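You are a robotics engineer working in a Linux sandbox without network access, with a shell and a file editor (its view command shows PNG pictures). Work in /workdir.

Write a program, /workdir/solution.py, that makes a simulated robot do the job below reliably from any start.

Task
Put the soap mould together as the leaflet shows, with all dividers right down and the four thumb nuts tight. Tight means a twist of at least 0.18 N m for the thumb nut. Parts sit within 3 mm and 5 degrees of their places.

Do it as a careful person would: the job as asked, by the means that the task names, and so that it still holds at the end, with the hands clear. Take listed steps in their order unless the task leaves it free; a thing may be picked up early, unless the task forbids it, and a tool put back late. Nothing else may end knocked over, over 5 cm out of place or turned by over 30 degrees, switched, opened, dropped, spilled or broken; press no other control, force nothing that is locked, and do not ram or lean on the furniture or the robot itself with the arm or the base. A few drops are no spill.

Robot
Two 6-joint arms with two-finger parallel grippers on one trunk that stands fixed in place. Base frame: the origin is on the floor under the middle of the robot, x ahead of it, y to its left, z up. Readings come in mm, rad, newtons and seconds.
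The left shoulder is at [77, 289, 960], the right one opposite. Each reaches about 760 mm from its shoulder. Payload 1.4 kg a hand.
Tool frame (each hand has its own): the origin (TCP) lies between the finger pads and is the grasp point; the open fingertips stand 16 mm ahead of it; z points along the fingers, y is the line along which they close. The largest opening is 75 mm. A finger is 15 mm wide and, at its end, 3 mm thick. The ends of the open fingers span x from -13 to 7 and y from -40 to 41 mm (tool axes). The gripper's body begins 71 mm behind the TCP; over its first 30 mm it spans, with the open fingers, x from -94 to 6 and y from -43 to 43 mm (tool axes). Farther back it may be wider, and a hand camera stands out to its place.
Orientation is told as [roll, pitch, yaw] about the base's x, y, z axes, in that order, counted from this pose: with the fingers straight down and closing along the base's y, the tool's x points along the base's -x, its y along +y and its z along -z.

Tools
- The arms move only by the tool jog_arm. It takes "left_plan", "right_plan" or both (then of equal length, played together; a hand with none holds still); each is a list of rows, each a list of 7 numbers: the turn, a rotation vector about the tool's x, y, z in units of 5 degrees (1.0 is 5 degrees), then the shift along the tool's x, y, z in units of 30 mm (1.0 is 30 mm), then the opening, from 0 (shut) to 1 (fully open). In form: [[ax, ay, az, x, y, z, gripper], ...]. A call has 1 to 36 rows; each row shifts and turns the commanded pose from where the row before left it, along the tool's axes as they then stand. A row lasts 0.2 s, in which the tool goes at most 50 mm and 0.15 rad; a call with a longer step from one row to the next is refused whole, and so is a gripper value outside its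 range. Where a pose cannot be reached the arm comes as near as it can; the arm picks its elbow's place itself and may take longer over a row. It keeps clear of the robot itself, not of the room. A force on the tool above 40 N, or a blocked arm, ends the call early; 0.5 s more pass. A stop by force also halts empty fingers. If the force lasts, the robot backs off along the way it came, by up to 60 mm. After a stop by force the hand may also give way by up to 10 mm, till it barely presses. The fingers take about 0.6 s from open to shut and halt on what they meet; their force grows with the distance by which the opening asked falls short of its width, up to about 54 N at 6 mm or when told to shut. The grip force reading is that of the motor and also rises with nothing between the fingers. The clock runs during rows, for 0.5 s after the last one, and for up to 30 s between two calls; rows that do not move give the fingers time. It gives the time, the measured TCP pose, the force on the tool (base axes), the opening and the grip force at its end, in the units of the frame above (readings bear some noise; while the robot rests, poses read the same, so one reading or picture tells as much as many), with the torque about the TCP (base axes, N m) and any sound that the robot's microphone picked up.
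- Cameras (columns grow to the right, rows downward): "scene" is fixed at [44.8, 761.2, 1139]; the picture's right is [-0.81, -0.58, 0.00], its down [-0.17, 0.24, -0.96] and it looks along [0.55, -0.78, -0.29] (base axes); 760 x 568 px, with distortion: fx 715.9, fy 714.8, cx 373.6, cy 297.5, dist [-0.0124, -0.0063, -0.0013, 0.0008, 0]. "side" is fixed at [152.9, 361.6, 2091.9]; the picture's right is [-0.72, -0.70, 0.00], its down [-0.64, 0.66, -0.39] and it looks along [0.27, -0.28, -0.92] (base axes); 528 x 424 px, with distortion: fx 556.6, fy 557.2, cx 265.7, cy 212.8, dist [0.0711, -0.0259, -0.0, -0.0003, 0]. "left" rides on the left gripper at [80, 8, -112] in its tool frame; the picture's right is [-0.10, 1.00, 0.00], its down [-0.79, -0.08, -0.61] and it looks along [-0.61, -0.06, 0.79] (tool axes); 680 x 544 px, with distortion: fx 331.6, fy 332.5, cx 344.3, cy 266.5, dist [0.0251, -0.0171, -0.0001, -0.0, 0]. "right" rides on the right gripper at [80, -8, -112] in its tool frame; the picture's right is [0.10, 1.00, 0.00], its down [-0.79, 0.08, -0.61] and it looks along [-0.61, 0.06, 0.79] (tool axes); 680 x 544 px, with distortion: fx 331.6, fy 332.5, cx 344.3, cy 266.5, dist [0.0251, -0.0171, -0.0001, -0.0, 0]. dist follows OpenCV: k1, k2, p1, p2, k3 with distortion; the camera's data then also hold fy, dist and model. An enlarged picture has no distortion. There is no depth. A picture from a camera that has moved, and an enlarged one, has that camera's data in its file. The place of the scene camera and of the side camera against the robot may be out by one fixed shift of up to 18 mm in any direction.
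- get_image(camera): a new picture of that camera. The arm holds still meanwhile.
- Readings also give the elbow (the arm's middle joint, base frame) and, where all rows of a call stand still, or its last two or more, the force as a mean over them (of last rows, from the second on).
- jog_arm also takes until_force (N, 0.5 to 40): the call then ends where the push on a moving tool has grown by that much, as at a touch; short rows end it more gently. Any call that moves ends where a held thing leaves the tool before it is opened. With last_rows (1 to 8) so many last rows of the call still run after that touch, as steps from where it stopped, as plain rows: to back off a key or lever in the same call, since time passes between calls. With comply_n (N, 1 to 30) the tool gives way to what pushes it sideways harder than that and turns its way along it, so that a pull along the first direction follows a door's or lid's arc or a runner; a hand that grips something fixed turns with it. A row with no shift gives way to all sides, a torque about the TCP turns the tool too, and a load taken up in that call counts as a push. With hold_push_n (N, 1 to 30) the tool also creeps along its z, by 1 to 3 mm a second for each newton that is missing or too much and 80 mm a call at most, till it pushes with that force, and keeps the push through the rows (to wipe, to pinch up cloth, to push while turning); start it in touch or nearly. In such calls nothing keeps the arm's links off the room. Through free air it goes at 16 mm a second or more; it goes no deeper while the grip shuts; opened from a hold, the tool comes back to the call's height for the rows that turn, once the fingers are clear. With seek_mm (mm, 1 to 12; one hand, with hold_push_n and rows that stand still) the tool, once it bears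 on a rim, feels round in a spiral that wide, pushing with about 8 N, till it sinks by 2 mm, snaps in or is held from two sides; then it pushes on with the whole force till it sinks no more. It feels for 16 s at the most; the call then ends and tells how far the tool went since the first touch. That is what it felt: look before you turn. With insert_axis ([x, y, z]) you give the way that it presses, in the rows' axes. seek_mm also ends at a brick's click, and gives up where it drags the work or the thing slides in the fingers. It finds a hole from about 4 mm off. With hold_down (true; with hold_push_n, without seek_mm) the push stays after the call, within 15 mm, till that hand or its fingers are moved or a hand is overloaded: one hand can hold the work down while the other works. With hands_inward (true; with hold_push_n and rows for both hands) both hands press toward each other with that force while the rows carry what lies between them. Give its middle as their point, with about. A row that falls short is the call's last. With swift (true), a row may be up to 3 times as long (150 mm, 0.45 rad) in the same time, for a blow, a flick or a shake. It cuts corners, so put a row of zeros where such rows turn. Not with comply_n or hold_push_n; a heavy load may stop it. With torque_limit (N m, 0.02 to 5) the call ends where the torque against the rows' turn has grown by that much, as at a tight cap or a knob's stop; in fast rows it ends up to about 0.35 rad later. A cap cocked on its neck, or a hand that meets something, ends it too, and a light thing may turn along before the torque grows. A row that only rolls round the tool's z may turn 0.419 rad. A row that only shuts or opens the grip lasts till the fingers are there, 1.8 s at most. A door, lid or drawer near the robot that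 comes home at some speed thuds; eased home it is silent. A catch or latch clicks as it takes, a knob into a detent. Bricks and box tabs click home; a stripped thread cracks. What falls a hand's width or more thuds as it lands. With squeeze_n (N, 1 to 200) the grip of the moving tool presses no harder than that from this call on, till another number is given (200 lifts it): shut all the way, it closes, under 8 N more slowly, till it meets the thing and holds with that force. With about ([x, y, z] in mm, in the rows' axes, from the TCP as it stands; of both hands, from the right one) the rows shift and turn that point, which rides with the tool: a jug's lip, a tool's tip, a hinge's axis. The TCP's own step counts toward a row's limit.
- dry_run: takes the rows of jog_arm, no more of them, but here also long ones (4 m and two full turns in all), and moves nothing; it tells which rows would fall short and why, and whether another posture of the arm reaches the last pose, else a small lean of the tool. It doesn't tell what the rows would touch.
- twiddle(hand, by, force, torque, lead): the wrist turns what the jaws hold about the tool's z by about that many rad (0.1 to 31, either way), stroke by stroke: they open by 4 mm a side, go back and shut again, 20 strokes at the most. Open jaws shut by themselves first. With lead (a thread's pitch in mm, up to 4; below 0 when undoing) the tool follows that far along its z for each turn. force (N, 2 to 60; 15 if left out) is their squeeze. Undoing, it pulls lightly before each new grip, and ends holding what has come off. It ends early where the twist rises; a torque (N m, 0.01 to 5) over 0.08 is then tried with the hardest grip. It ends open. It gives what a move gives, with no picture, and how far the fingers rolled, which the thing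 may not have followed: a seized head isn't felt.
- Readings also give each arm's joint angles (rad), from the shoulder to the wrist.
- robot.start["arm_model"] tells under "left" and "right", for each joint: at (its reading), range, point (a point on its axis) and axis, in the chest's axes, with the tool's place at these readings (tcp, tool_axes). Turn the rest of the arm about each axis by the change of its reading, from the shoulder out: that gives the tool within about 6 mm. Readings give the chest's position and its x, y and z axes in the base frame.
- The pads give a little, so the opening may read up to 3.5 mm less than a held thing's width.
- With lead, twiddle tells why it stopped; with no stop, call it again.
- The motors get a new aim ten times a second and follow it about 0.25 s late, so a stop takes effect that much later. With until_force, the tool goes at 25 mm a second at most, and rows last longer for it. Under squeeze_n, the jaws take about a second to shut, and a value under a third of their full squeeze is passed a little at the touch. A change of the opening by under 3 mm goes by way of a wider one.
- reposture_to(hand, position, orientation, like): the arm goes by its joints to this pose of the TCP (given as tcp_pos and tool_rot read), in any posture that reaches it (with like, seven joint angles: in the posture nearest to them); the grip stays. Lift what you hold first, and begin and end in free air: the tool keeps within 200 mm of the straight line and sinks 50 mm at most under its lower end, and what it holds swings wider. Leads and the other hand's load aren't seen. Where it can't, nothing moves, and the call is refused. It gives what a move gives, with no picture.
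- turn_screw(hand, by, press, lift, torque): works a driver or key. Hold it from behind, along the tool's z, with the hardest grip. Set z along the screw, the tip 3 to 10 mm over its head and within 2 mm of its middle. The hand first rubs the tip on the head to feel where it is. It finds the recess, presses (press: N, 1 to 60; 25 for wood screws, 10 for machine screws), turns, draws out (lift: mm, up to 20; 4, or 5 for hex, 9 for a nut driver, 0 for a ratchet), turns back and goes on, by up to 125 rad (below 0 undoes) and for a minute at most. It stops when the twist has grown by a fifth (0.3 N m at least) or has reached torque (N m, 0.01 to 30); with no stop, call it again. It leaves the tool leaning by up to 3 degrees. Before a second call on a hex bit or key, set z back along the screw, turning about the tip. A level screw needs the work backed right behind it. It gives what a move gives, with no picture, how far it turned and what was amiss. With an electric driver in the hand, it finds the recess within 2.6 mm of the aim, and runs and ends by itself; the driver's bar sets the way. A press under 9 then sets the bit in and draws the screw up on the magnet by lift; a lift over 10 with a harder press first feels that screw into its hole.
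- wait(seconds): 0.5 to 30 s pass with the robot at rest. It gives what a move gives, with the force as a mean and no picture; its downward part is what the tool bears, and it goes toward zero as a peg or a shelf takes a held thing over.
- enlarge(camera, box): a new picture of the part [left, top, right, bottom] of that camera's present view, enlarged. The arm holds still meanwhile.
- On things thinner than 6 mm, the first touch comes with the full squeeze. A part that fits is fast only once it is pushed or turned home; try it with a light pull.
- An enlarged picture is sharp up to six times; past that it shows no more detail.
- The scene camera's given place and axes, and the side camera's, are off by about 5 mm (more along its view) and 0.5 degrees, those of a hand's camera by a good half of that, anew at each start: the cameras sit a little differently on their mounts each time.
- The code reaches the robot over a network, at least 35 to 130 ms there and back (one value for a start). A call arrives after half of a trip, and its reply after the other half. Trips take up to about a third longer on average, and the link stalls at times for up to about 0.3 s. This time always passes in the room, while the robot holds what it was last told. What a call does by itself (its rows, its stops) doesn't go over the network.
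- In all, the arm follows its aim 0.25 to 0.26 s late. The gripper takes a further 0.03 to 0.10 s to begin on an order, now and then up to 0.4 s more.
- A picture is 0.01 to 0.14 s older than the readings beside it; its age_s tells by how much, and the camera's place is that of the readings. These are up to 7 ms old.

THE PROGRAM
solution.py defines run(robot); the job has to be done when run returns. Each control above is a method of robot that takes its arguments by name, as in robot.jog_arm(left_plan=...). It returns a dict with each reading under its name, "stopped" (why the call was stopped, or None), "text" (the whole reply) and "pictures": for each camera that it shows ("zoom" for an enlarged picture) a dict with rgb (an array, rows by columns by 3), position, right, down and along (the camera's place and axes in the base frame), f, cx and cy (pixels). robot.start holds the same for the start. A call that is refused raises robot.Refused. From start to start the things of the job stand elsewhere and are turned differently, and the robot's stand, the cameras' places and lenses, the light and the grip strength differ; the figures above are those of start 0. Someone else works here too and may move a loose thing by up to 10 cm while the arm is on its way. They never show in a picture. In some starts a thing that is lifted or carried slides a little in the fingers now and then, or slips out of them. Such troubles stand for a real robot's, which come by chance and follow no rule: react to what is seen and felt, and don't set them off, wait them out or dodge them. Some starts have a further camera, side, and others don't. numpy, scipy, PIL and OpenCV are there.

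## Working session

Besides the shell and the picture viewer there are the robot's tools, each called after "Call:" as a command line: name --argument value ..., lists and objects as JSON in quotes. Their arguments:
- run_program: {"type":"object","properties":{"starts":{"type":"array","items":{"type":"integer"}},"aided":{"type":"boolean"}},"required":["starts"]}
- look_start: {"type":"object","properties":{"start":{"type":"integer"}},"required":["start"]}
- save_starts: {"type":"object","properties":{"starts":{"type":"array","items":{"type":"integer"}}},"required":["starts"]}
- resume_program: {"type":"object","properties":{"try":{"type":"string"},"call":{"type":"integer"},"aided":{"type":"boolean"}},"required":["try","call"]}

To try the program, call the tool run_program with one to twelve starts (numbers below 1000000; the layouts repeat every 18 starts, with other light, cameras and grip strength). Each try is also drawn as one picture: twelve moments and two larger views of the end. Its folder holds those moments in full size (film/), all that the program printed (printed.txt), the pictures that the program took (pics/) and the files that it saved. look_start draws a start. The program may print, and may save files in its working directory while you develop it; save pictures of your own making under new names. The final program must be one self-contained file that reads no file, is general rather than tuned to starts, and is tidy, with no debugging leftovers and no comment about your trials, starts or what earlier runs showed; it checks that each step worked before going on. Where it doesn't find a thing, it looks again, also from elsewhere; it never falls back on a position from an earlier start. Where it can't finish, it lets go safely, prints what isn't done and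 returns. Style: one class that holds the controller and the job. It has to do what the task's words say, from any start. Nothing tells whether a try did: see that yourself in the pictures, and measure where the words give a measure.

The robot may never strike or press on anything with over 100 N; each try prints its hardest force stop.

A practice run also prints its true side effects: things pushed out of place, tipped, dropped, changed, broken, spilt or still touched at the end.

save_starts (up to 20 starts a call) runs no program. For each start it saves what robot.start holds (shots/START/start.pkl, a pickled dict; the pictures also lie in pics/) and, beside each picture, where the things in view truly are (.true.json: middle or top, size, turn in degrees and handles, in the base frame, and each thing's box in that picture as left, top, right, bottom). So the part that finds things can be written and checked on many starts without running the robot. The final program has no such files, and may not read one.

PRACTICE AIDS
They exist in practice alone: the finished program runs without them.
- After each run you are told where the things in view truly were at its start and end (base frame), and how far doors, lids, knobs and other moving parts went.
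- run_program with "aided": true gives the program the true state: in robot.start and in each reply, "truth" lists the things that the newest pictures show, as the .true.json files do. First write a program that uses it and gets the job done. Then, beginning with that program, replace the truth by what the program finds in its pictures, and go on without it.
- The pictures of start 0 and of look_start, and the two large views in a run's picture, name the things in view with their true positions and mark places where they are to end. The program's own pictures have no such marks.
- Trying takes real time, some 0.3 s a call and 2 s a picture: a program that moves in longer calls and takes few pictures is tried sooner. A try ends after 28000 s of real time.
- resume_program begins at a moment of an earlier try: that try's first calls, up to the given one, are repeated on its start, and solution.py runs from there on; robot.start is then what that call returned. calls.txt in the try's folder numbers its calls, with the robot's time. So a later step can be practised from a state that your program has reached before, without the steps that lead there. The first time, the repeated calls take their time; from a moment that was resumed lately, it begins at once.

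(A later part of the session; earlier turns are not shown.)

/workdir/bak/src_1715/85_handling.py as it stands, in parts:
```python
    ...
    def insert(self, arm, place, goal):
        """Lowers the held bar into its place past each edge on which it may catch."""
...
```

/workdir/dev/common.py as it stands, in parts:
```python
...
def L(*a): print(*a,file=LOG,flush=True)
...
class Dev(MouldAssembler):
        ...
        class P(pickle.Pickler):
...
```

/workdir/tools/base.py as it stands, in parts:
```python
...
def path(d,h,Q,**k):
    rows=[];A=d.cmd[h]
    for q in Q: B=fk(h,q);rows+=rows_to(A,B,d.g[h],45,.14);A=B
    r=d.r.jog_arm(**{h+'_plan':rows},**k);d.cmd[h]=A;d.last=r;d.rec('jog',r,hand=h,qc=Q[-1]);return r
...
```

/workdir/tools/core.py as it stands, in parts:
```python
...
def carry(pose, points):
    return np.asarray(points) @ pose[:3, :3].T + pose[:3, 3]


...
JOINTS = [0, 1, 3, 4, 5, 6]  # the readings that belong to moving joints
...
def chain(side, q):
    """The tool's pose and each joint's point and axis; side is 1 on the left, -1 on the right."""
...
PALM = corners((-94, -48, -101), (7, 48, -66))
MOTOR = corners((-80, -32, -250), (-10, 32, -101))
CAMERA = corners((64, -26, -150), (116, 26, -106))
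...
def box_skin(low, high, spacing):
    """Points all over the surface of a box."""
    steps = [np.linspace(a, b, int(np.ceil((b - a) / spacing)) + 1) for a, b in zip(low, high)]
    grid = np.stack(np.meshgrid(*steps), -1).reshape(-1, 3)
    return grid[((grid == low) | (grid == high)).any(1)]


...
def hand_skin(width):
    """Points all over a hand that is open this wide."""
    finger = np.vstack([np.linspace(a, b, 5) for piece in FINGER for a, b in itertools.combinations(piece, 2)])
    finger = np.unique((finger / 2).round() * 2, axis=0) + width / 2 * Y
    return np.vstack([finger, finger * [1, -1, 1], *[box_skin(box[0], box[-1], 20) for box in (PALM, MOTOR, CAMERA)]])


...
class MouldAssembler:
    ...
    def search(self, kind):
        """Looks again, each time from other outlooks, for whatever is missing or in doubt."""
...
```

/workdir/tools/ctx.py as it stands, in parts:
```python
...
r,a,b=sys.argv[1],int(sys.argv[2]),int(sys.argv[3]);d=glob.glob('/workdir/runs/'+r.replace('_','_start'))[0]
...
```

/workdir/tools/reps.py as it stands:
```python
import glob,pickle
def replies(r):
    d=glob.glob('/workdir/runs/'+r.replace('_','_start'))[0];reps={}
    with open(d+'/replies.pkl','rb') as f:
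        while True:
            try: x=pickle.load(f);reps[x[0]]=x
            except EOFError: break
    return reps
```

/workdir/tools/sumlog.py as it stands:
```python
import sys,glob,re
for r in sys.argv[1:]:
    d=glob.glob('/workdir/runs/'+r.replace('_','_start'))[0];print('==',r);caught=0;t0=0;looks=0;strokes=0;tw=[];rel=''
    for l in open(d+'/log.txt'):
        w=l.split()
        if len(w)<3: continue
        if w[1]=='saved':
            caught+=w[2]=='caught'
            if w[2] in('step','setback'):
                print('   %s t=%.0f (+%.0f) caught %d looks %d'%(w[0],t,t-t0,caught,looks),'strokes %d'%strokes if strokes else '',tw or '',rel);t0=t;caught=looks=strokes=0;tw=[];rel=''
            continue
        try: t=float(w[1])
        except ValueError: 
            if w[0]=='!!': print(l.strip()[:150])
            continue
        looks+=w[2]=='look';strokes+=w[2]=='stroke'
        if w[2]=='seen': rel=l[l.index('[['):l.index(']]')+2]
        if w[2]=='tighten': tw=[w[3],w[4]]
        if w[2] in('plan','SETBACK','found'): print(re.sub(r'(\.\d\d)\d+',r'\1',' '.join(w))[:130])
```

View /workdir/v/m.jpg

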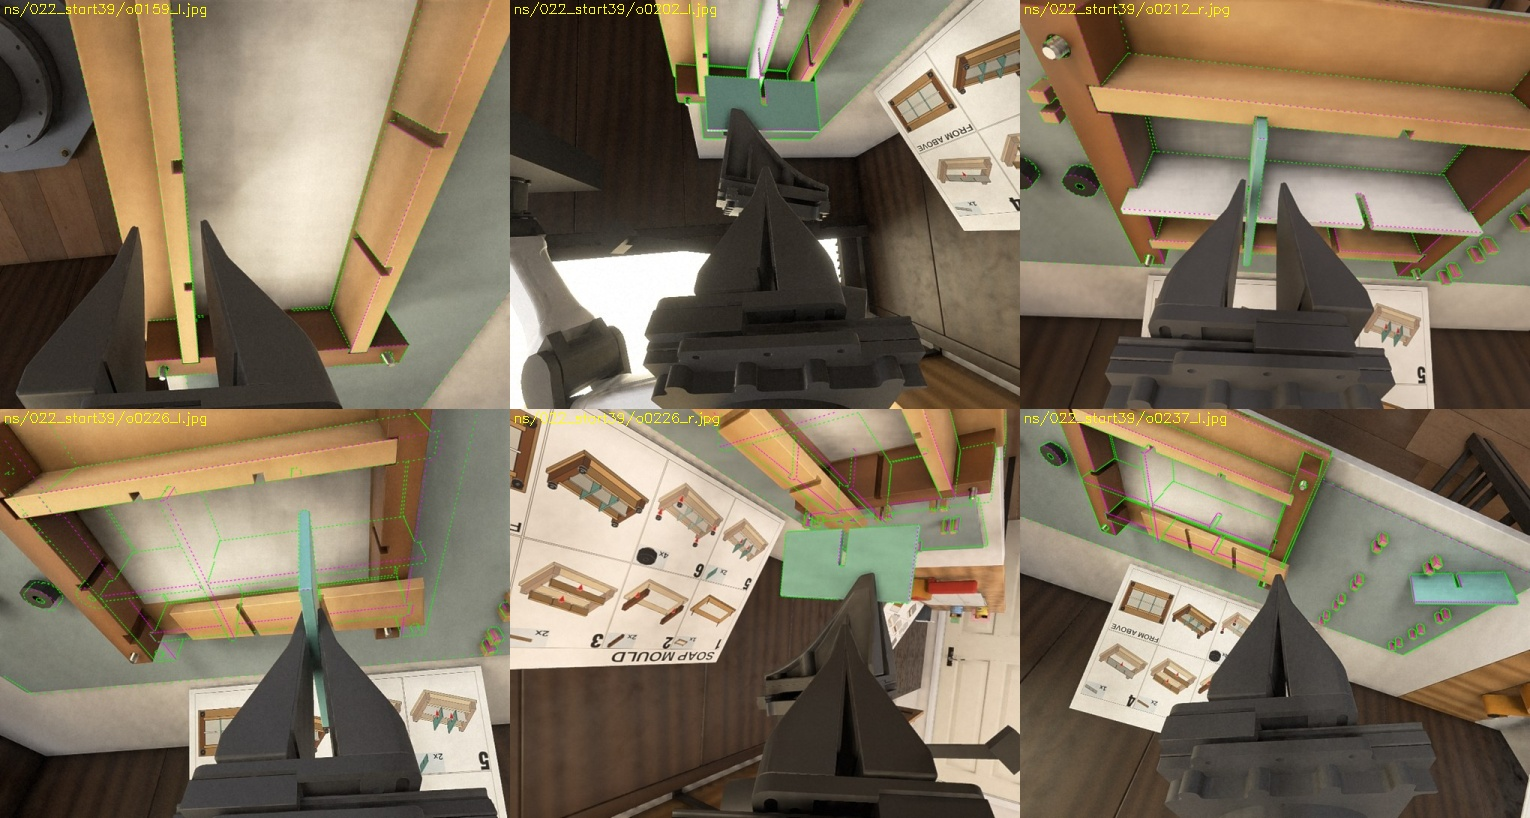

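```bash
cd /workdir && cat > tools/t40.py <<'EOF'
import sys;sys.path.insert(0,'/workdir/tools')
from reps import replies
import numpy as np
np.set_printoptions(suppress=True,linewidth=200,precision=2)
R=replies(sys.argv[1])
for n in range(int(sys.argv[2]),int(sys.argv[3])+1):
    _,k,a,r=R[n]
    if k=='enlarge': continue
    h=sys.argv[4]
    print(n,k,{x:(np.array(y)[:,3:6].sum(0)*30 if 'plan' in x else y) for x,y in a.items()})
    print('    ',[l[:200] for l in r['text'].split('\n') if not any(l.startswith(p) for p in('left','right','time','chest'))],r[h+'_joint angles'])
EOF
python3 tools/t40.py 022_39 207 215 right; grep -E '^2(0[3-9]|1[0-5]) .* go ' runs/022_start39*/log.txt
```

```text
207 jog_arm {'right_plan': array([ 0.86, -0.05,  3.39])}
     [] [0.642, 0.833, 0.0, 1.196, 0.892, 1.724, 0.639]
208 jog_arm {'right_plan': array([0.56, 0.07, 1.12])}
     [] [0.642, 0.834, 0.0, 1.199, 0.888, 1.724, 0.639]
209 jog_arm {'right_plan': array([ 5.75, -0.13, 20.26])}
     [] [0.642, 0.862, 0.0, 1.232, 0.829, 1.721, 0.639]
210 jog_arm {'right_plan': array([-12.8 ,   3.1 , -19.58])}
     [] [0.642, 0.86, 0.0, 1.23, 0.827, 1.724, 0.639]
211 jog_arm {'right_plan': array([-13.44,   7.08, -62.49])}
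     [] [0.646, 0.831, 0.0, 1.211, 0.848, 1.726, 0.639]
213 jog_arm {'right_plan': array([ 119.64, -323.9 , -143.92])}
     ['heard: thud, thud, thud'] [-0.106, -0.073, 0.0, 1.93, 1.117, 1.545, -0.108]
214 reposture_to {'hand': 'right', 'position': [310.5923217657742, -326.94013711719566, 971.3832089307277], 'orientation': [0.006707435249930288, -0.18416529766235512, 0.0006052830155470479]}
     [] [-0.105, -0.072, 0.0, 1.929, 1.115, 1.545, -0.106]
215 jog_arm {'right_plan': array([ -0.23,  -7.98, -42.05])}
     [] [-0.122, -0.103, 0.0, 1.812, 1.246, 1.55, -0.12]
203 472.9   go r 11 [-1 -2 -1  0  1  0] [  0   3  16 -19   0   0] [ 0.7 -0.3  1.1]
204 476.4   go r 13 [ 1  7  1 -2 -6  1] [  0   5  16 -22   0   0] [-1.4  0.9 -3.5]
206 481.1   go r 11 [ -2   6   8 -10  -3   0] [  0   5  12 -18   0   0] [-0.5 -0.7 -4.9]
208 484.4   go r 4 [-2  9  5 -8 -3 -2] [ 0  2  3 -4  0  0] [-0.2 -0.7 -5.2]
209 487.1   go r 9 [  0   5  11 -15   0  -1] [  0  10  14 -24   0   0] [-0.5 -0.2 -4.9]
211 489.4   go r 6 [  9 -47 -21  99   0  10] [  3 -18 -14  31   0   3] [-12.7  -4.   24.9]
213 495.6   go r 23 [ -11  -32 -100  127    7   -8] [-355 -436  288  184  -82 -352] [-8.3 -3.2 32.5]
215 498.1   go r 4 [ 5 -2 18 -2  1  4] [ -2  -5 -15  19   1  -1] [-3.3  1.6 -4.2]
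```

```bash
cd /workdir && cat > tools/t41.py <<'EOF'
import sys;sys.path.insert(0,'/workdir/tools')
from reps import replies
import numpy as np
np.set_printoptions(suppress=True,linewidth=200,precision=2)
R=replies('022_39')
for n in (209,210,211):
    _,k,a,r=R[n]
    print(n,np.array(a['right_plan'])*[5,5,5,30,30,30,75]);print([l for l in r['text'].split('\n') if not l.startswith('left')], r['stopped'])
EOF
python3 tools/t41.py; sed -n 208,216p runs/022_start39*/calls.txt | cut -c1-250
```

```text
209 [[-0.02 -0.16 -0.01 -0.03  0.49 -0.73  0.  ]
 [ 0.01  0.14 -0.03  1.2  -0.18  3.84  0.  ]
 [ 0.    0.02 -0.    0.95 -0.09  3.5   0.  ]
 [ 0.    0.   -0.    0.84 -0.08  3.15  0.  ]
 [ 0.    0.   -0.    0.74 -0.07  2.8   0.  ]
 [ 0.    0.   -0.    0.65 -0.06  2.45  0.  ]
 [ 0.    0.   -0.    0.56 -0.05  2.1   0.  ]
 [ 0.    0.   -0.    0.47 -0.04  1.75  0.  ]
 [ 0.    0.   -0.    0.37 -0.04  1.4   0.  ]
 [ 0.    0.    0.    0.    0.    0.    0.  ]]
['time_s: 487.1', 'right_tcp_pos: [444.4, -11.6, 816.7]', 'right_tool_rot: [0.011, -0.263, -0.014]', 'right_force: [0.4, 0.8, 5.0]', 'right_wrist_torque: [-0.08, -0.07, -0.01]', 'right_gripper_width: 4.2', 'right_grasp_force: 52.1', 'right_joint angles: [0.642, 0.862, 0.0, 1.232, 0.829, 1.721, 0.639]', 'right_elbow: [237.1, -168.1, 1132.1]', "right joints allow a turn about the tool's z of: [1.396, -0.349]", 'chest position: [-0.0, -0.0, 959.9]', 'chest axes: [[1.0, 0.0, 0.0001], [0.0, 1.0, 0.0], [-0.0001, 0.0, 1.0]]'] None
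210 [[ -0.54  -2.03   0.36 -12.8    3.1  -19.58  19.  ]
 [  0.     0.     0.     0.     0.     0.    19.  ]]
['time_s: 488.1', 'right_tcp_pos: [445.3, -10.9, 818.0]', 'right_tool_rot: [0.012, -0.269, -0.014]', 'right_force: [-2.0, -1.1, -1.2]', 'right_wrist_torque: [-0.01, -0.01, 0.0]', 'right_gripper_width: 19.0', 'right_grasp_force: 0.0', 'right_joint angles: [0.642, 0.86, 0.0, 1.23, 0.827, 1.724, 0.639]', 'right_elbow: [236.1, -168.0, 1131.9]', "right joints allow a turn about the tool's z of: [1.396, -0.349]", 'chest position: [-0.0, -0.0, 959.9]', 'chest axes: [[1.0, 0.0, 0.0], [0.0, 1.0, 0.0], [0.0, 0.0, 1.0]]'] None
211 [[ -1.31  -1.99   0.31 -11.76   5.39 -20.36  19.  ]
 [ -0.14   0.03   0.25   1.62   3.31  -8.77  19.  ]
 [ -0.01   0.01   0.    -0.63   0.07 -11.24  19.  ]
 [ -0.01   0.02   0.    -0.63   0.07 -11.24  19.  ]
 [  0.61  -0.47   0.    -1.86  -1.75  -7.87  19.  ]
 [ -0.     0.     0.    -0.19  -0.02  -3.01  19.  ]
 [  0.     0.     0.     0.     0.     0.    19.  ]]
['time_s: 489.4', 'right_tcp_pos: [448.5, -7.2, 837.0]', 'right_tool_rot: [0.03, -0.293, -0.018]', 'right_force: [0.3, -0.8, -3.2]', 'right_wrist_torque: [0.01, -0.04, 0.07]', 'right_gripper_width: 19.0', 'right_grasp_force: 0.0', 'right_joint angles: [0.646, 0.831, 0.0, 1.211, 0.848, 1.726, 0.639]', 'right_elbow: [232.2, -171.1, 1138.0]', 'right hand out of reach, approached as far as the arm can: row 3 (row 3: the arm would meet the other arm; short by 9.0 mm and 0.0 rad)', "right joints allow a turn about the tool's z of: [1.396, 0.0]", 'chest position: [-0.0, -0.0, 959.9]', 'chest axes: [[1.0, 0.0, 0.0], [0.0, 1.0, 0.0], [0.0, 0.0, 1.0]]'] None
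208 484.4 s jog_arm
209 487.1 s jog_arm
210 488.1 s jog_arm
211 489.4 s jog_arm
212 489.5 s enlarge
213 495.6 s jog_arm
214 496.5 s reposture_to
215 498.1 s jog_arm
216 506.0 s jog_arm
```

```bash
cd /workdir && cat > tools/t42.py <<'EOF'
import sys,glob,re;sys.path.insert(0,'/workdir/tools')
from reps import replies
import numpy as np
for d in sorted(glob.glob('/workdir/runs/%s_start*'%sys.argv[1])):
    r=d.split('/')[-1].replace('start','');R=replies(r)
    for n,(_,k,a,rep) in R.items():
        for l in rep['text'].split('\n'):
            if k!='enlarge' and not re.match(r'(left|right)_|time_s|chest|(left|right) joints allow',l):
                print(r,n,k[:4],[(h,len(a[h])) for h in a if 'plan' in h],l.replace('out of reach, approached as far as the arm can','OOR')[:170])
EOF
python3 tools/t42.py 022 | grep -v 'left the tool' | cut -c1-230 | head -80
```

```text
022_39 211 jog_ [('right_plan', 7)] right hand OOR: row 3 (row 3: the arm would meet the other arm; short by 9.0 mm and 0.0 rad)
022_39 213 jog_ [('right_plan', 24)] heard: thud, thud, thud
022_43 62 jog_ [('right_plan', 11)] right hand OOR: row 3 (row 3: the arm would meet the other arm; short by 6.0 mm and 0.0 rad)
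022_43 110 jog_ [('right_plan', 9)] right hand OOR: row 8 (row 8: the arm would meet the other arm; short by 6.0 mm and 0.0 rad)
022_43 111 jog_ [('left_plan', 13)] left hand OOR: row 1 (row 1: the arm would meet the other arm; short by 6.0 mm and 0.035 rad)
022_45 67 jog_ [('left_plan', 18)] left hand OOR: row 14 (row 14: the arm would meet the other arm; short by 7.0 mm and 0.087 rad)
022_45 68 jog_ [('left_plan', 6)] left hand OOR: row 3 (row 3: the arm would meet the other arm; short by 5.0 mm and 0.07 rad)
022_49 231 jog_ [('right_plan', 12)] right hand OOR: row 4 (row 4: the arm would meet the other arm; short by 9.0 mm and 0.017 rad)
022_49 292 jog_ [('right_plan', 7)] right hand OOR: row 4 (row 4: the arm would meet the other arm; short by 7.0 mm and 0.0 rad)
022_49 331 jog_ [('right_plan', 36)] right hand OOR: row 30 (row 30: the arm would meet the other arm; short by 16.0 mm and 0.035 rad)
022_49 334 jog_ [('right_plan', 7)] right hand OOR: row 1 (row 1: the arm would meet the other arm; short by 7.0 mm and 0.0 rad)
022_49 335 jog_ [('right_plan', 32)] right hand OOR: row 3 (row 3: the arm can't take that pose from this posture; short by 12.0 mm and 0.0 rad)
022_49 336 jog_ [('right_plan', 7)] right hand OOR: row 1 (row 1: the arm can't take that pose from this posture; short by 37.0 mm and 0.0 rad)
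022_49 336 jog_ [('right_plan', 7)] heard: thud
022_49 431 jog_ [('right_plan', 24)] right hand OOR: row 1 (row 1: the arm can't take that pose from this posture; short by 0.0 mm and 0.052 rad)
022_49 432 jog_ [('right_plan', 23)] right hand OOR: row 3 (row 3: joint 4 at its end (1 is at the shoulder); short by 3.0 mm and 0.052 rad)
```

```bash
cd /workdir && cat > tools/t43.py <<'EOF'
import sys,glob,re;sys.path.insert(0,'/workdir/tools')
from reps import replies
from core import *
np.set_printoptions(suppress=True,linewidth=200,precision=0)
def pts(rep,h,side):
    q=np.array(rep[h+'_joint angles'])[JOINTS];T,P,A=chain(side,q)
    d={}
    for nm,a,b in(('fore',P[2],P[3]),('wrist',P[3],P[4]),('hand',P[4],carry(T,[-44,0,-70])),('fing',carry(T,[-30,0,-70]),carry(T,[0,0,10])),('cam',carry(T,[0,0,-112]),carry(T,[90,0,-125]))): d[nm]=np.linspace(a,b,12)
    return d,T,rep[h+'_gripper_width']
rows=[]
for d in sorted(glob.glob('/workdir/runs/02[0-2]_start*')):
    r=d.split('/')[-1].replace('start','')
    try: R=replies(r)
    except Exception: continue
    for n,(_,k,a,rep) in R.items():
        if k!='jog_arm': continue
        (L,TL,wl),(Rr,TR,wr)=pts(rep,'left',1),pts(rep,'right',-1)
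        ds={(i,j):np.linalg.norm(L[i][:,None]-Rr[j],axis=2).min() for i in L for j in Rr}
        cut='other arm' in rep['text']
        if min(ds.values())<170 or cut:
            g=KDTree(carry(TL,hand_skin(wl))).query(carry(TR,hand_skin(wr)))[0].min()
            rows.append((g,cut,r,n,sorted(ds.items(),key=lambda x:x[1])[:3]))
rows.sort(key=lambda x:x[0]);last=set()
for g,cut,r,n,ds in rows:
    key=(r,n//15)
    if cut or (g<62 and key not in last): print('%5.0f'%g,'CUT' if cut else '   ',r,n,[(a+'-'+b,round(v)) for (a,b),v in ds])
    last.add(key)
EOF
python3 tools/t43.py | head -60
```

```text
    6     022_40 135 [('fing-fing', 45), ('fing-hand', 84), ('hand-fing', 108)]
    8     022_40 134 [('fing-fing', 45), ('fing-hand', 83), ('hand-fing', 107)]
   17     022_43 108 [('fing-fing', 90), ('hand-fing', 112), ('hand-hand', 115)]
   22     022_47 316 [('fing-fing', 84), ('cam-fing', 85), ('hand-fing', 89)]
   22     022_49 275 [('fing-fing', 86), ('fing-hand', 110), ('hand-hand', 113)]
   22     022_43 294 [('fing-fing', 89), ('fing-hand', 95), ('hand-hand', 113)]
   23     022_49 335 [('fing-fing', 125), ('hand-hand', 126), ('fing-hand', 127)]
   23     022_47 467 [('fing-cam', 83), ('fing-fing', 96), ('fing-hand', 99)]
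   23     022_43 96 [('fing-fing', 90), ('fing-hand', 110), ('hand-hand', 112)]
   23     022_47 293 [('cam-fing', 81), ('hand-fing', 88), ('fing-fing', 91)]
   24     022_47 458 [('fing-cam', 81), ('fing-fing', 96), ('fing-hand', 101)]
   24     021_30 94 [('fing-fing', 51), ('fing-hand', 108), ('fing-cam', 109)]
   25     022_47 306 [('cam-fing', 84), ('fing-fing', 92), ('hand-fing', 93)]
   25     022_39 588 [('fing-fing', 84), ('hand-fing', 89), ('cam-fing', 99)]
   25     022_49 78 [('fing-hand', 99), ('fing-fing', 107), ('fing-wrist', 131)]
   26     022_47 279 [('cam-fing', 85), ('fing-fing', 94), ('hand-fing', 96)]
   27     022_43 300 [('fing-fing', 96), ('fing-hand', 105), ('hand-hand', 119)]
   27     021_33 41 [('fing-cam', 87), ('fing-fing', 92), ('fing-hand', 92)]
   27     022_43 79 [('fing-fing', 90), ('fing-hand', 107), ('hand-hand', 113)]
   28     022_49 69 [('fing-fing', 92), ('fing-hand', 96), ('fing-cam', 128)]
   28     022_49 248 [('fing-fing', 88), ('fing-hand', 101), ('hand-hand', 114)]
   28     022_39 578 [('hand-fing', 87), ('cam-fing', 91), ('fing-fing', 93)]
   28     021_21 130 [('fing-hand', 98), ('fing-fing', 107), ('fing-wrist', 126)]
   28     022_43 65 [('fing-fing', 91), ('fing-hand', 107), ('fing-cam', 114)]
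   29     022_39 203 [('fing-hand', 88), ('fing-fing', 88), ('fing-cam', 96)]
   29     022_39 562 [('hand-fing', 89), ('fing-fing', 91), ('cam-fing', 93)]
   29     022_39 69 [('fing-fing', 85), ('fing-hand', 92), ('fing-cam', 116)]
   29     021_33 47 [('fing-fing', 88), ('fing-hand', 90), ('fing-cam', 93)]
   29     022_39 80 [('fing-hand', 95), ('fing-fing', 103), ('fing-cam', 123)]
   29     022_49 260 [('fing-fing', 88), ('fing-hand', 99), ('hand-hand', 114)]
   30     022_39 541 [('hand-fing', 90), ('fing-fing', 92), ('cam-fing', 92)]
   30 CUT 022_39 211 [('fing-hand', 85), ('fing-cam', 92), ('fing-fing', 95)]
   30     021_33 185 [('fing-fing', 92), ('fing-hand', 104), ('fing-cam', 105)]
   30     022_49 232 [('fing-fing', 90), ('fing-hand', 108), ('hand-hand', 117)]
   31     021_30 157 [('hand-fing', 92), ('fing-fing', 105), ('hand-hand', 144)]
   31     022_47 332 [('hand-fing', 89), ('fing-fing', 93), ('cam-fing', 95)]
   31     022_48 81 [('hand-fing', 93), ('fing-fing', 106), ('hand-hand', 141)]
   31     022_47 538 [('fing-cam', 94), ('fing-fing', 96), ('fing-hand', 101)]
   31     022_50 418 [('fing-fing', 91), ('fing-hand', 94), ('fing-cam', 95)]
   31     022_50 420 [('fing-fing', 92), ('fing-hand', 95), ('fing-cam', 96)]
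   31     022_47 542 [('fing-cam', 96), ('fing-fing', 96), ('fing-hand', 102)]
   31     022_48 183 [('fing-fing', 89), ('hand-fing', 91), ('cam-fing', 100)]
   31     021_21 117 [('fing-fing', 91), ('fing-hand', 94), ('fing-cam', 123)]
   31     022_39 535 [('fing-fing', 91), ('hand-fing', 92), ('cam-fing', 97)]
   32     022_48 196 [('fing-fing', 91), ('hand-fing', 91), ('cam-fing', 93)]
   32     022_49 286 [('fing-hand', 89), ('fing-fing', 91), ('fing-cam', 109)]
   32     022_47 200 [('fing-fing', 90), ('fing-hand', 91), ('fing-cam', 104)]
   32     022_48 136 [('hand-fing', 93), ('fing-fing', 107), ('wrist-fing', 142)]
   32     021_21 102 [('fing-fing', 92), ('fing-hand', 98), ('fing-cam', 124)]
   33     022_40 223 [('fing-fing', 92), ('hand-fing', 93), ('cam-fing', 93)]
   33     022_39 354 [('cam-fing', 98), ('fing-fing', 100), ('hand-fing', 107)]
   33     021_29 202 [('fing-cam', 83), ('fing-fing', 109), ('fing-hand', 113)]
   33     022_40 229 [('hand-fing', 93), ('fing-fing', 94), ('cam-fing', 95)]
   33     021_30 118 [('hand-fing', 94), ('fing-fing', 108), ('hand-hand', 143)]
   33 CUT 022_49 292 [('fing-hand', 92), ('fing-fing', 97), ('fing-cam', 110)]
   33     021_33 204 [('cam-fing', 89), ('fing-fing', 105), ('hand-fing', 111)]
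   33     022_36 51 [('fing-cam', 98), ('fing-fing', 99), ('fing-hand', 105)]
   33     022_48 133 [('hand-fing', 97), ('fing-fing', 110), ('hand-hand', 142)]
   33     021_27 58 [('fing-fing', 115), ('hand-cam', 116), ('fing-cam', 118)]
   34     021_31 64 [('fing-hand', 92), ('fing-fing', 96), ('fing-cam', 117)]Traceback (most recent call last):
  File "/workdir/tools/t43.py", line 26, in <module>
    if cut or (g<62 and key not in last): print('%5.0f'%g,'CUT' if cut else '   ',r,n,[(a+'-'+b,round(v)) for (a,b),v in ds])
                                          ~~~~~^^^^^^^^^^^^^^^^^^^^^^^^^^^^^^^^^^^^^^^^^^^^^^^^^^^^^^^^^^^^^^^^^^^^^^^^^^^^^^
BrokenPipeError: [Errno 32] Broken pipe
```

```bash
cd /workdir && python3 tools/t43.py | grep CUT; python3 tools/sumlog.py 022_49 022_47 | grep -v found | cut -c1-150
```

```text
   30 CUT 022_39 211 [('fing-hand', 85), ('fing-cam', 92), ('fing-fing', 95)]
   33 CUT 022_49 292 [('fing-hand', 92), ('fing-fing', 97), ('fing-cam', 110)]
   34 CUT 022_49 331 [('fing-hand', 115), ('fing-fing', 116), ('fing-cam', 130)]
   34 CUT 022_49 334 [('fing-hand', 115), ('fing-fing', 117), ('fing-cam', 130)]
   35 CUT 022_43 111 [('fing-fing', 94), ('fing-hand', 104), ('fing-cam', 112)]
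   35 CUT 022_43 110 [('fing-fing', 95), ('fing-hand', 104), ('fing-cam', 112)]
   36 CUT 022_49 231 [('fing-fing', 92), ('fing-hand', 97), ('hand-hand', 119)]
   37 CUT 021_32 191 [('fing-hand', 95), ('fing-fing', 100), ('fing-cam', 104)]
   37 CUT 022_43 62 [('fing-fing', 95), ('fing-hand', 103), ('fing-cam', 112)]
   47 CUT 022_45 68 [('fing-fing', 108), ('fing-hand', 110), ('fing-cam', 120)]
   48 CUT 022_45 67 [('fing-fing', 112), ('fing-hand', 114), ('fing-cam', 121)]
== 022_49
   12 t=19 (+19) caught 0 looks 6   
   25 t=62 (+44) caught 0 looks 4   
25 62.4 plan end right True 0.6 0.0 [ 0. -0. -7.] -0.20
   34 t=86 (+24) caught 0 looks 1   
   50 t=116 (+30) caught 0 looks 5   [[-0.3, -1.1, -0.0], [-0.3, -1.3, -0.2]]
50 116.5 plan end right True 2.5 3.5 [18. 0. 7.] -0.83
   61 t=144 (+27) caught 0 looks 1   
   80 t=181 (+37) caught 0 looks 5   [[0.4, -1.1, 0.6], [0.4, -1.2, 0.4]]
80 180.7 plan side left True 3.4 5.2 [18. 0. 7.] -0.62
   91 t=210 (+30) caught 0 looks 1   
   107 t=242 (+32) caught 0 looks 5   [[-1.9, -0.9, -0.3], [-1.9, -0.8, 0.1]]
107 242.4 plan side left True 1.7 1.5 [0. 0. 7.] 0.20
   125 t=286 (+44) caught 0 looks 1   
130 301.0 SETBACK the side has turned in the fingers
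   130 t=301 (+15) caught 0 looks 2   [[0.1, 3.3, 70.1], [0.2, 5.0, 79.0]]
   136 t=322 (+21) caught 0 looks 1   
136 321.7 plan side left True 0.3 0.0 [0. 0. 7.] 0.20
   146 t=340 (+18) caught 0 looks 1   
   165 t=374 (+34) caught 0 looks 7   [[1.8, -0.3, 1.0], [1.8, -0.8, -0.3]]
165 373.8 plan long divider left True 0.6 0.0 [ 0. 0. 15.] 0.41
   173 t=399 (+25) caught 0 looks 1   
178 415.4 SETBACK the base is not where it was
   178 t=415 (+16) caught 0 looks 2   [[-8.1, 2.1, 68.5], [-7.9, 0.3, 78.9]]
   184 t=432 (+16) caught 0 looks 1   
   196 t=453 (+21) caught 0 looks 6   
196 452.9 plan long divider left True 0.3 0.0 [ 0. 0. 15.] 0.20
   203 t=475 (+22) caught 0 looks 1   
   219 t=506 (+31) caught 0 looks 5   [[2.0, -1.0, 0.6], [2.0, -1.2, -0.4]]
219 505.6 plan short divider right True 0.8 0.0 [-26. 0. 15.] 0.20
   226 t=527 (+21) caught 0 looks 1   
274 634.4 SETBACK the short divider does not go in
   274 t=634 (+108) caught 7 looks 18   [[1.5, 0.0, 77.8], [1.5, 0.2, 78.8]]
   293 t=665 (+30) caught 0 looks 5   [[-0.7, 0.5, -0.9], [-0.7, 0.4, -1.1]]
293 664.7 plan short divider left True 0.8 0.0 [-26. 0. 15.] -0.20
   304 t=687 (+23) caught 0 looks 1   
   319 t=718 (+31) caught 0 looks 5   [[-0.1, -0.2, -0.2], [-0.1, 0.1, -0.3]]
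319 718.5 plan nut right False 3.4 0.0 [-3.54 0. 6.04] 0.78
   330 t=753 (+34) caught 0 looks 1   
336 766.3 SETBACK a pose is out of the reach of the right arm
   336 t=766 (+13) caught 0 looks 0   
336 766.3 plan nut left True 0.8 0.0 [-0.62 0. 4.8 ] 0.26
   345 t=790 (+24) caught 0 looks 1   
   401 t=1031 (+240) caught 0 looks 9 strokes 13 ['0.4', '0.29'] [[-0.0, 0.5, 5.7], [-0.0, 0.5, 5.7]]
401 1030.8 plan nut right True 1.6 0.0 [-1.98 0. 5.93] 0.52
   412 t=1056 (+26) caught 0 looks 1   
542 1727.8 SETBACK a nut does not get tight
   542 t=1728 (+671) caught 0 looks 14 strokes 48  [[0.1, 0.1, 6.3], [0.1, 0.1, 6.3]]
576 1910.4 SETBACK the arm was stopped: stopped in row 25 (left hand): the held thing left the tool; the commanded pose is now the
   577 t=1913 (+185) caught 0 looks 2 strokes 11  
   594 t=1951 (+38) caught 0 looks 2 strokes 1 ['0.48', '0.33'] 
594 1951.1 plan nut right True 1.1 0.0 [-0.62 0. 4.8 ] 0.26
   603 t=1972 (+21) caught 0 looks 1   
   669 t=2207 (+235) caught 0 looks 9 strokes 15 ['0.59', '0.33'] [[0.2, -0.1, 6.2], [0.2, -0.1, 6.3]]
669 2207.1 plan nut right True 1.1 0.0 [-0.58 0.21 4.8 ] 0.24
   677 t=2224 (+17) caught 0 looks 1   
713 2359.8 SETBACK the nut is not on its stud
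   714 t=2363 (+139) caught 1 looks 9 strokes 6  [[0.0, -0.3, 6.3], [0.0, -0.3, 6.4]]
   726 t=2379 (+16) caught 0 looks 8   
726 2379.2 plan nut left False 4.4 0.0 [-0.75 4.26 0. ] 0.15
730 2390.7 SETBACK the nut is not where it was
   731 t=2395 (+16) caught 0 looks 2   
== 022_47
   12 t=16 (+16) caught 0 looks 6   
22 60.7 SETBACK a pose is out of the reach of the left arm
   24 t=66 (+50) caught 0 looks 2   
31 80.5 SETBACK a pose is out of the reach of the left arm
   35 t=88 (+22) caught 0 looks 2   
   48 t=108 (+20) caught 0 looks 4   
48 107.9 plan end right True 0.0 0.0 [ 0. -0. -7.] 0.0
   59 t=135 (+27) caught 0 looks 1   
   76 t=167 (+32) caught 0 looks 5   [[-0.2, -1.0, 0.1], [-0.2, -1.2, 0.1]]
76 167.0 plan end right True 2.1 3.5 [0. 0. 7.] -0.83
   85 t=192 (+25) caught 0 looks 1   
   101 t=224 (+32) caught 0 looks 5   [[-0.3, -0.9, 0.4], [-0.3, -1.3, 0.4]]
101 224.3 plan side left True 0.0 0.0 [ 0. -0. -7.] 0.0
   111 t=251 (+26) caught 0 looks 1   
   134 t=290 (+39) caught 1 looks 9   [[1.9, -1.0, 1.4], [1.9, -1.2, -1.3]]
134 289.7 plan side left True 2.6 7.4 [ 0. -0. -7.] 0.62
   146 t=319 (+30) caught 0 looks 1   
   165 t=360 (+41) caught 0 looks 5   [[-1.9, -0.6, -0.5], [-1.9, -0.9, 0.8]]
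165 360.4 plan long divider left True 0.3 0.0 [ 0. 0. 15.] 0.20
   173 t=384 (+24) caught 0 looks 1   
   188 t=419 (+34) caught 0 looks 5   [[1.5, -0.3, 0.4], [1.5, 0.2, -0.1]]
188 418.6 plan short divider right True 0.8 0.0 [-26. 0. 15.] 0.20
   195 t=439 (+20) caught 0 looks 1   
   210 t=470 (+31) caught 0 looks 5   [[-0.5, -0.2, -0.7], [-0.5, -0.5, -0.4]]
210 469.8 plan short divider left True 0.7 0.0 [-34. 0. 15.] 0.0
   218 t=493 (+23) caught 0 looks 1   
   235 t=529 (+37) caught 0 looks 5   [[0.7, -0.3, -0.4], [0.7, -0.2, 0.1]]
235 529.4 plan nut right False 3.4 0.0 [-3.54 0. 6.04] 0.78
   244 t=570 (+40) caught 0 looks 1   
   250 t=587 (+17) caught 0 looks 1   
250 586.6 plan nut left True 0.8 0.0 [-0.62 0. 4.8 ] 0.26
254 599.8 SETBACK the nut is not where it was
   255 t=605 (+18) caught 0 looks 2   
   267 t=621 (+16) caught 0 looks 8   
267 621.4 plan nut left True 0.8 0.0 [-0.62 0. 4.8 ] 0.26
   274 t=638 (+17) caught 0 looks 1   
314 703.6 SETBACK the nut does not go in
   315 t=707 (+68) caught 7 looks 18   [[0.5, 2.4, 5.7], [0.5, 2.4, 5.7]]
   383 t=993 (+286) caught 1 looks 11 strokes 16 ['0.55', '0.31'] [[0.4, 2.1, 6.4], [0.4, 2.1, 6.4]]
383 992.6 plan nut right True 0.8 0.0 [-0.62 0. 4.8 ] 0.26
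   390 t=1009 (+17) caught 0 looks 1   
   443 t=1230 (+221) caught 0 looks 8 strokes 12 ['0.42', '0.3'] [[0.2, 1.2, 6.5], [0.2, 1.2, 6.4]]
443 1230.1 plan nut right True 0.8 0.0 [-0.62 0. 4.8 ] 0.26
   451 t=1249 (+19) caught 0 looks 1   
   523 t=1497 (+248) caught 1 looks 11 strokes 12 ['0.45', '0.32'] [[1.2, 0.3, 6.0], [1.2, 0.3, 5.9]]
523 1497.0 plan nut right True 0.8 0.0 [0.11 0.61 4.8 ] -0.04
   533 t=1520 (+24) caught 0 looks 1   
   589 t=1750 (+229) caught 0 looks 8 strokes 12 ['0.44', '0.3'] [[0.1, -0.0, 6.1], [0.1, -0.1, 6.1]]
```

```bash
cd /workdir && cat > tools/t44.py <<'EOF'
import sys,glob,re;sys.path.insert(0,'/workdir/tools')
from reps import replies
from core import *
np.set_printoptions(suppress=True,linewidth=200,precision=0)
data=[]
for d in sorted(glob.glob('/workdir/runs/02[0-2]_start*')):
    r=d.split('/')[-1].replace('start','')
    try: R=replies(r)
    except Exception: continue
    for n,(_,k,a,rep) in R.items():
        if k!='jog_arm': continue
        TL,TR=[chain(s,np.array(rep[h+'_joint angles'])[JOINTS])[0] for h,s in(('left',1),('right',-1))]
        m=re.search(r'other arm; short by ([\d.]+)',rep['text'])
        if np.linalg.norm(TL[:3,3]-TR[:3,3])<260 or m: data.append((TL,TR,bool(m),r,n))
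pickle=__import__('pickle');pickle.dump(data,open('/workdir/v/meet.pkl','wb'))
cut=np.array([d[2] for d in data]);print(len(data),cut.sum())
out=[]
for x in (-60,-44,-30,-15,0):
  for z0 in (16,0,-20,-45,-70,-100):
    seg=np.linspace([x,0,z0],[x,0,-166],25)
    g=np.array([np.linalg.norm(carry(a,seg)[:,None]-carry(b,seg),axis=2).min() for a,b,*_ in data])
    out.append(((g[~cut]<g[cut].max()).sum(),x,z0,g[cut].round(),np.sort(g[~cut])[:8].round()))
for o in sorted(out,key=lambda o:o[0])[:6]: print(*o)
body=np.vstack([box_skin(b[0],b[-1],10) for b in (PALM,MOTOR,CAMERA)])
g=np.array([KDTree(carry(a,body)).query(carry(b,body))[0].min() for a,b,*_ in data]);print(g[cut].round(),np.sort(g[~cut])[:20].round())
EOF
python3 tools/t44.py; python3 tools/ctx.py 022_49 328 337 | cut -c1-160
```

```text
2971 11
509 -60 -100 [153. 142. 128. 126. 126. 149. 149. 129. 141. 147. 146.] [121. 121. 121. 121. 121. 121. 122. 122.]
537 -44 -100 [160. 147. 140. 137. 137. 161. 161. 141. 151. 153. 152.] [132. 132. 132. 132. 133. 133. 133. 133.]
573 -44 -70 [133. 120. 119. 116. 116. 139. 137. 119. 127. 139. 139.] [112. 112. 112. 112. 112. 112. 112. 113.]
614 -60 -70 [125. 113. 108. 106. 105. 127. 125. 107. 115. 133. 133.] [ 99. 101. 101. 101. 102. 102. 102. 102.]
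652 -30 -100 [167. 154. 150. 147. 147. 172. 171. 152. 162. 158. 158.] [137. 140. 141. 141. 142. 142. 142. 142.]
692 -30 -70 [142. 128. 129. 126. 126. 150. 148. 130. 139. 144. 144.] [120. 121. 121. 121. 121. 122. 122. 122.]
[58. 38. 37. 35. 35. 48. 49. 42. 44. 36. 36.] [23. 23. 25. 29. 29. 30. 30. 30. 30. 30. 30. 30. 31. 31. 31. 31. 31. 31. 32. 32.]
328 750 r 9 op43  -> [ 528 -253  777] w 43.2 g 0.0 F [-6 -1  4] 
329 751 r 2 op0 200 -> [ 528 -252  777] w 24.6 g 60.1 F [-1  0  1] 
      329 gripped 24.6 [-0.21 2.32 -0.39 0. 0. -0. ]
330 753 r 7 op0  -> [ 528 -252  810] w 24.6 g 59.8 F [-1  1 -5] 
331 761 r 36 op0  -> [356 230 904] w 24.6 g 60.1 F [ -5 -14  -3] 
332 762 r 2 op0  -> [356 229 903] w 24.6 g 59.4 F [ -4 -16  -2] 
333 reposture_to
334 764 r 7 op0  -> [358 230 904] w 24.6 g 60.0 F [-1  0  1] 
335 765 r 32 op0  -> [356 216 998] w 24.6 g 60.6 F [-2 -3  0] 
336 766 r 7 op43  -> [354 212 995] w 42.6 g 0.1 F [-1  1  0] 
      336 SETBACK a pose is out of the reach of the right arm
      336 plan nut left True 0.8 0.0 [-0.62 0. 4.8 ] 0.26
337 774 r 35 op43  -> [ 302 -336 1014] w 42.6 g 0.1 F [5 1 3] 
```

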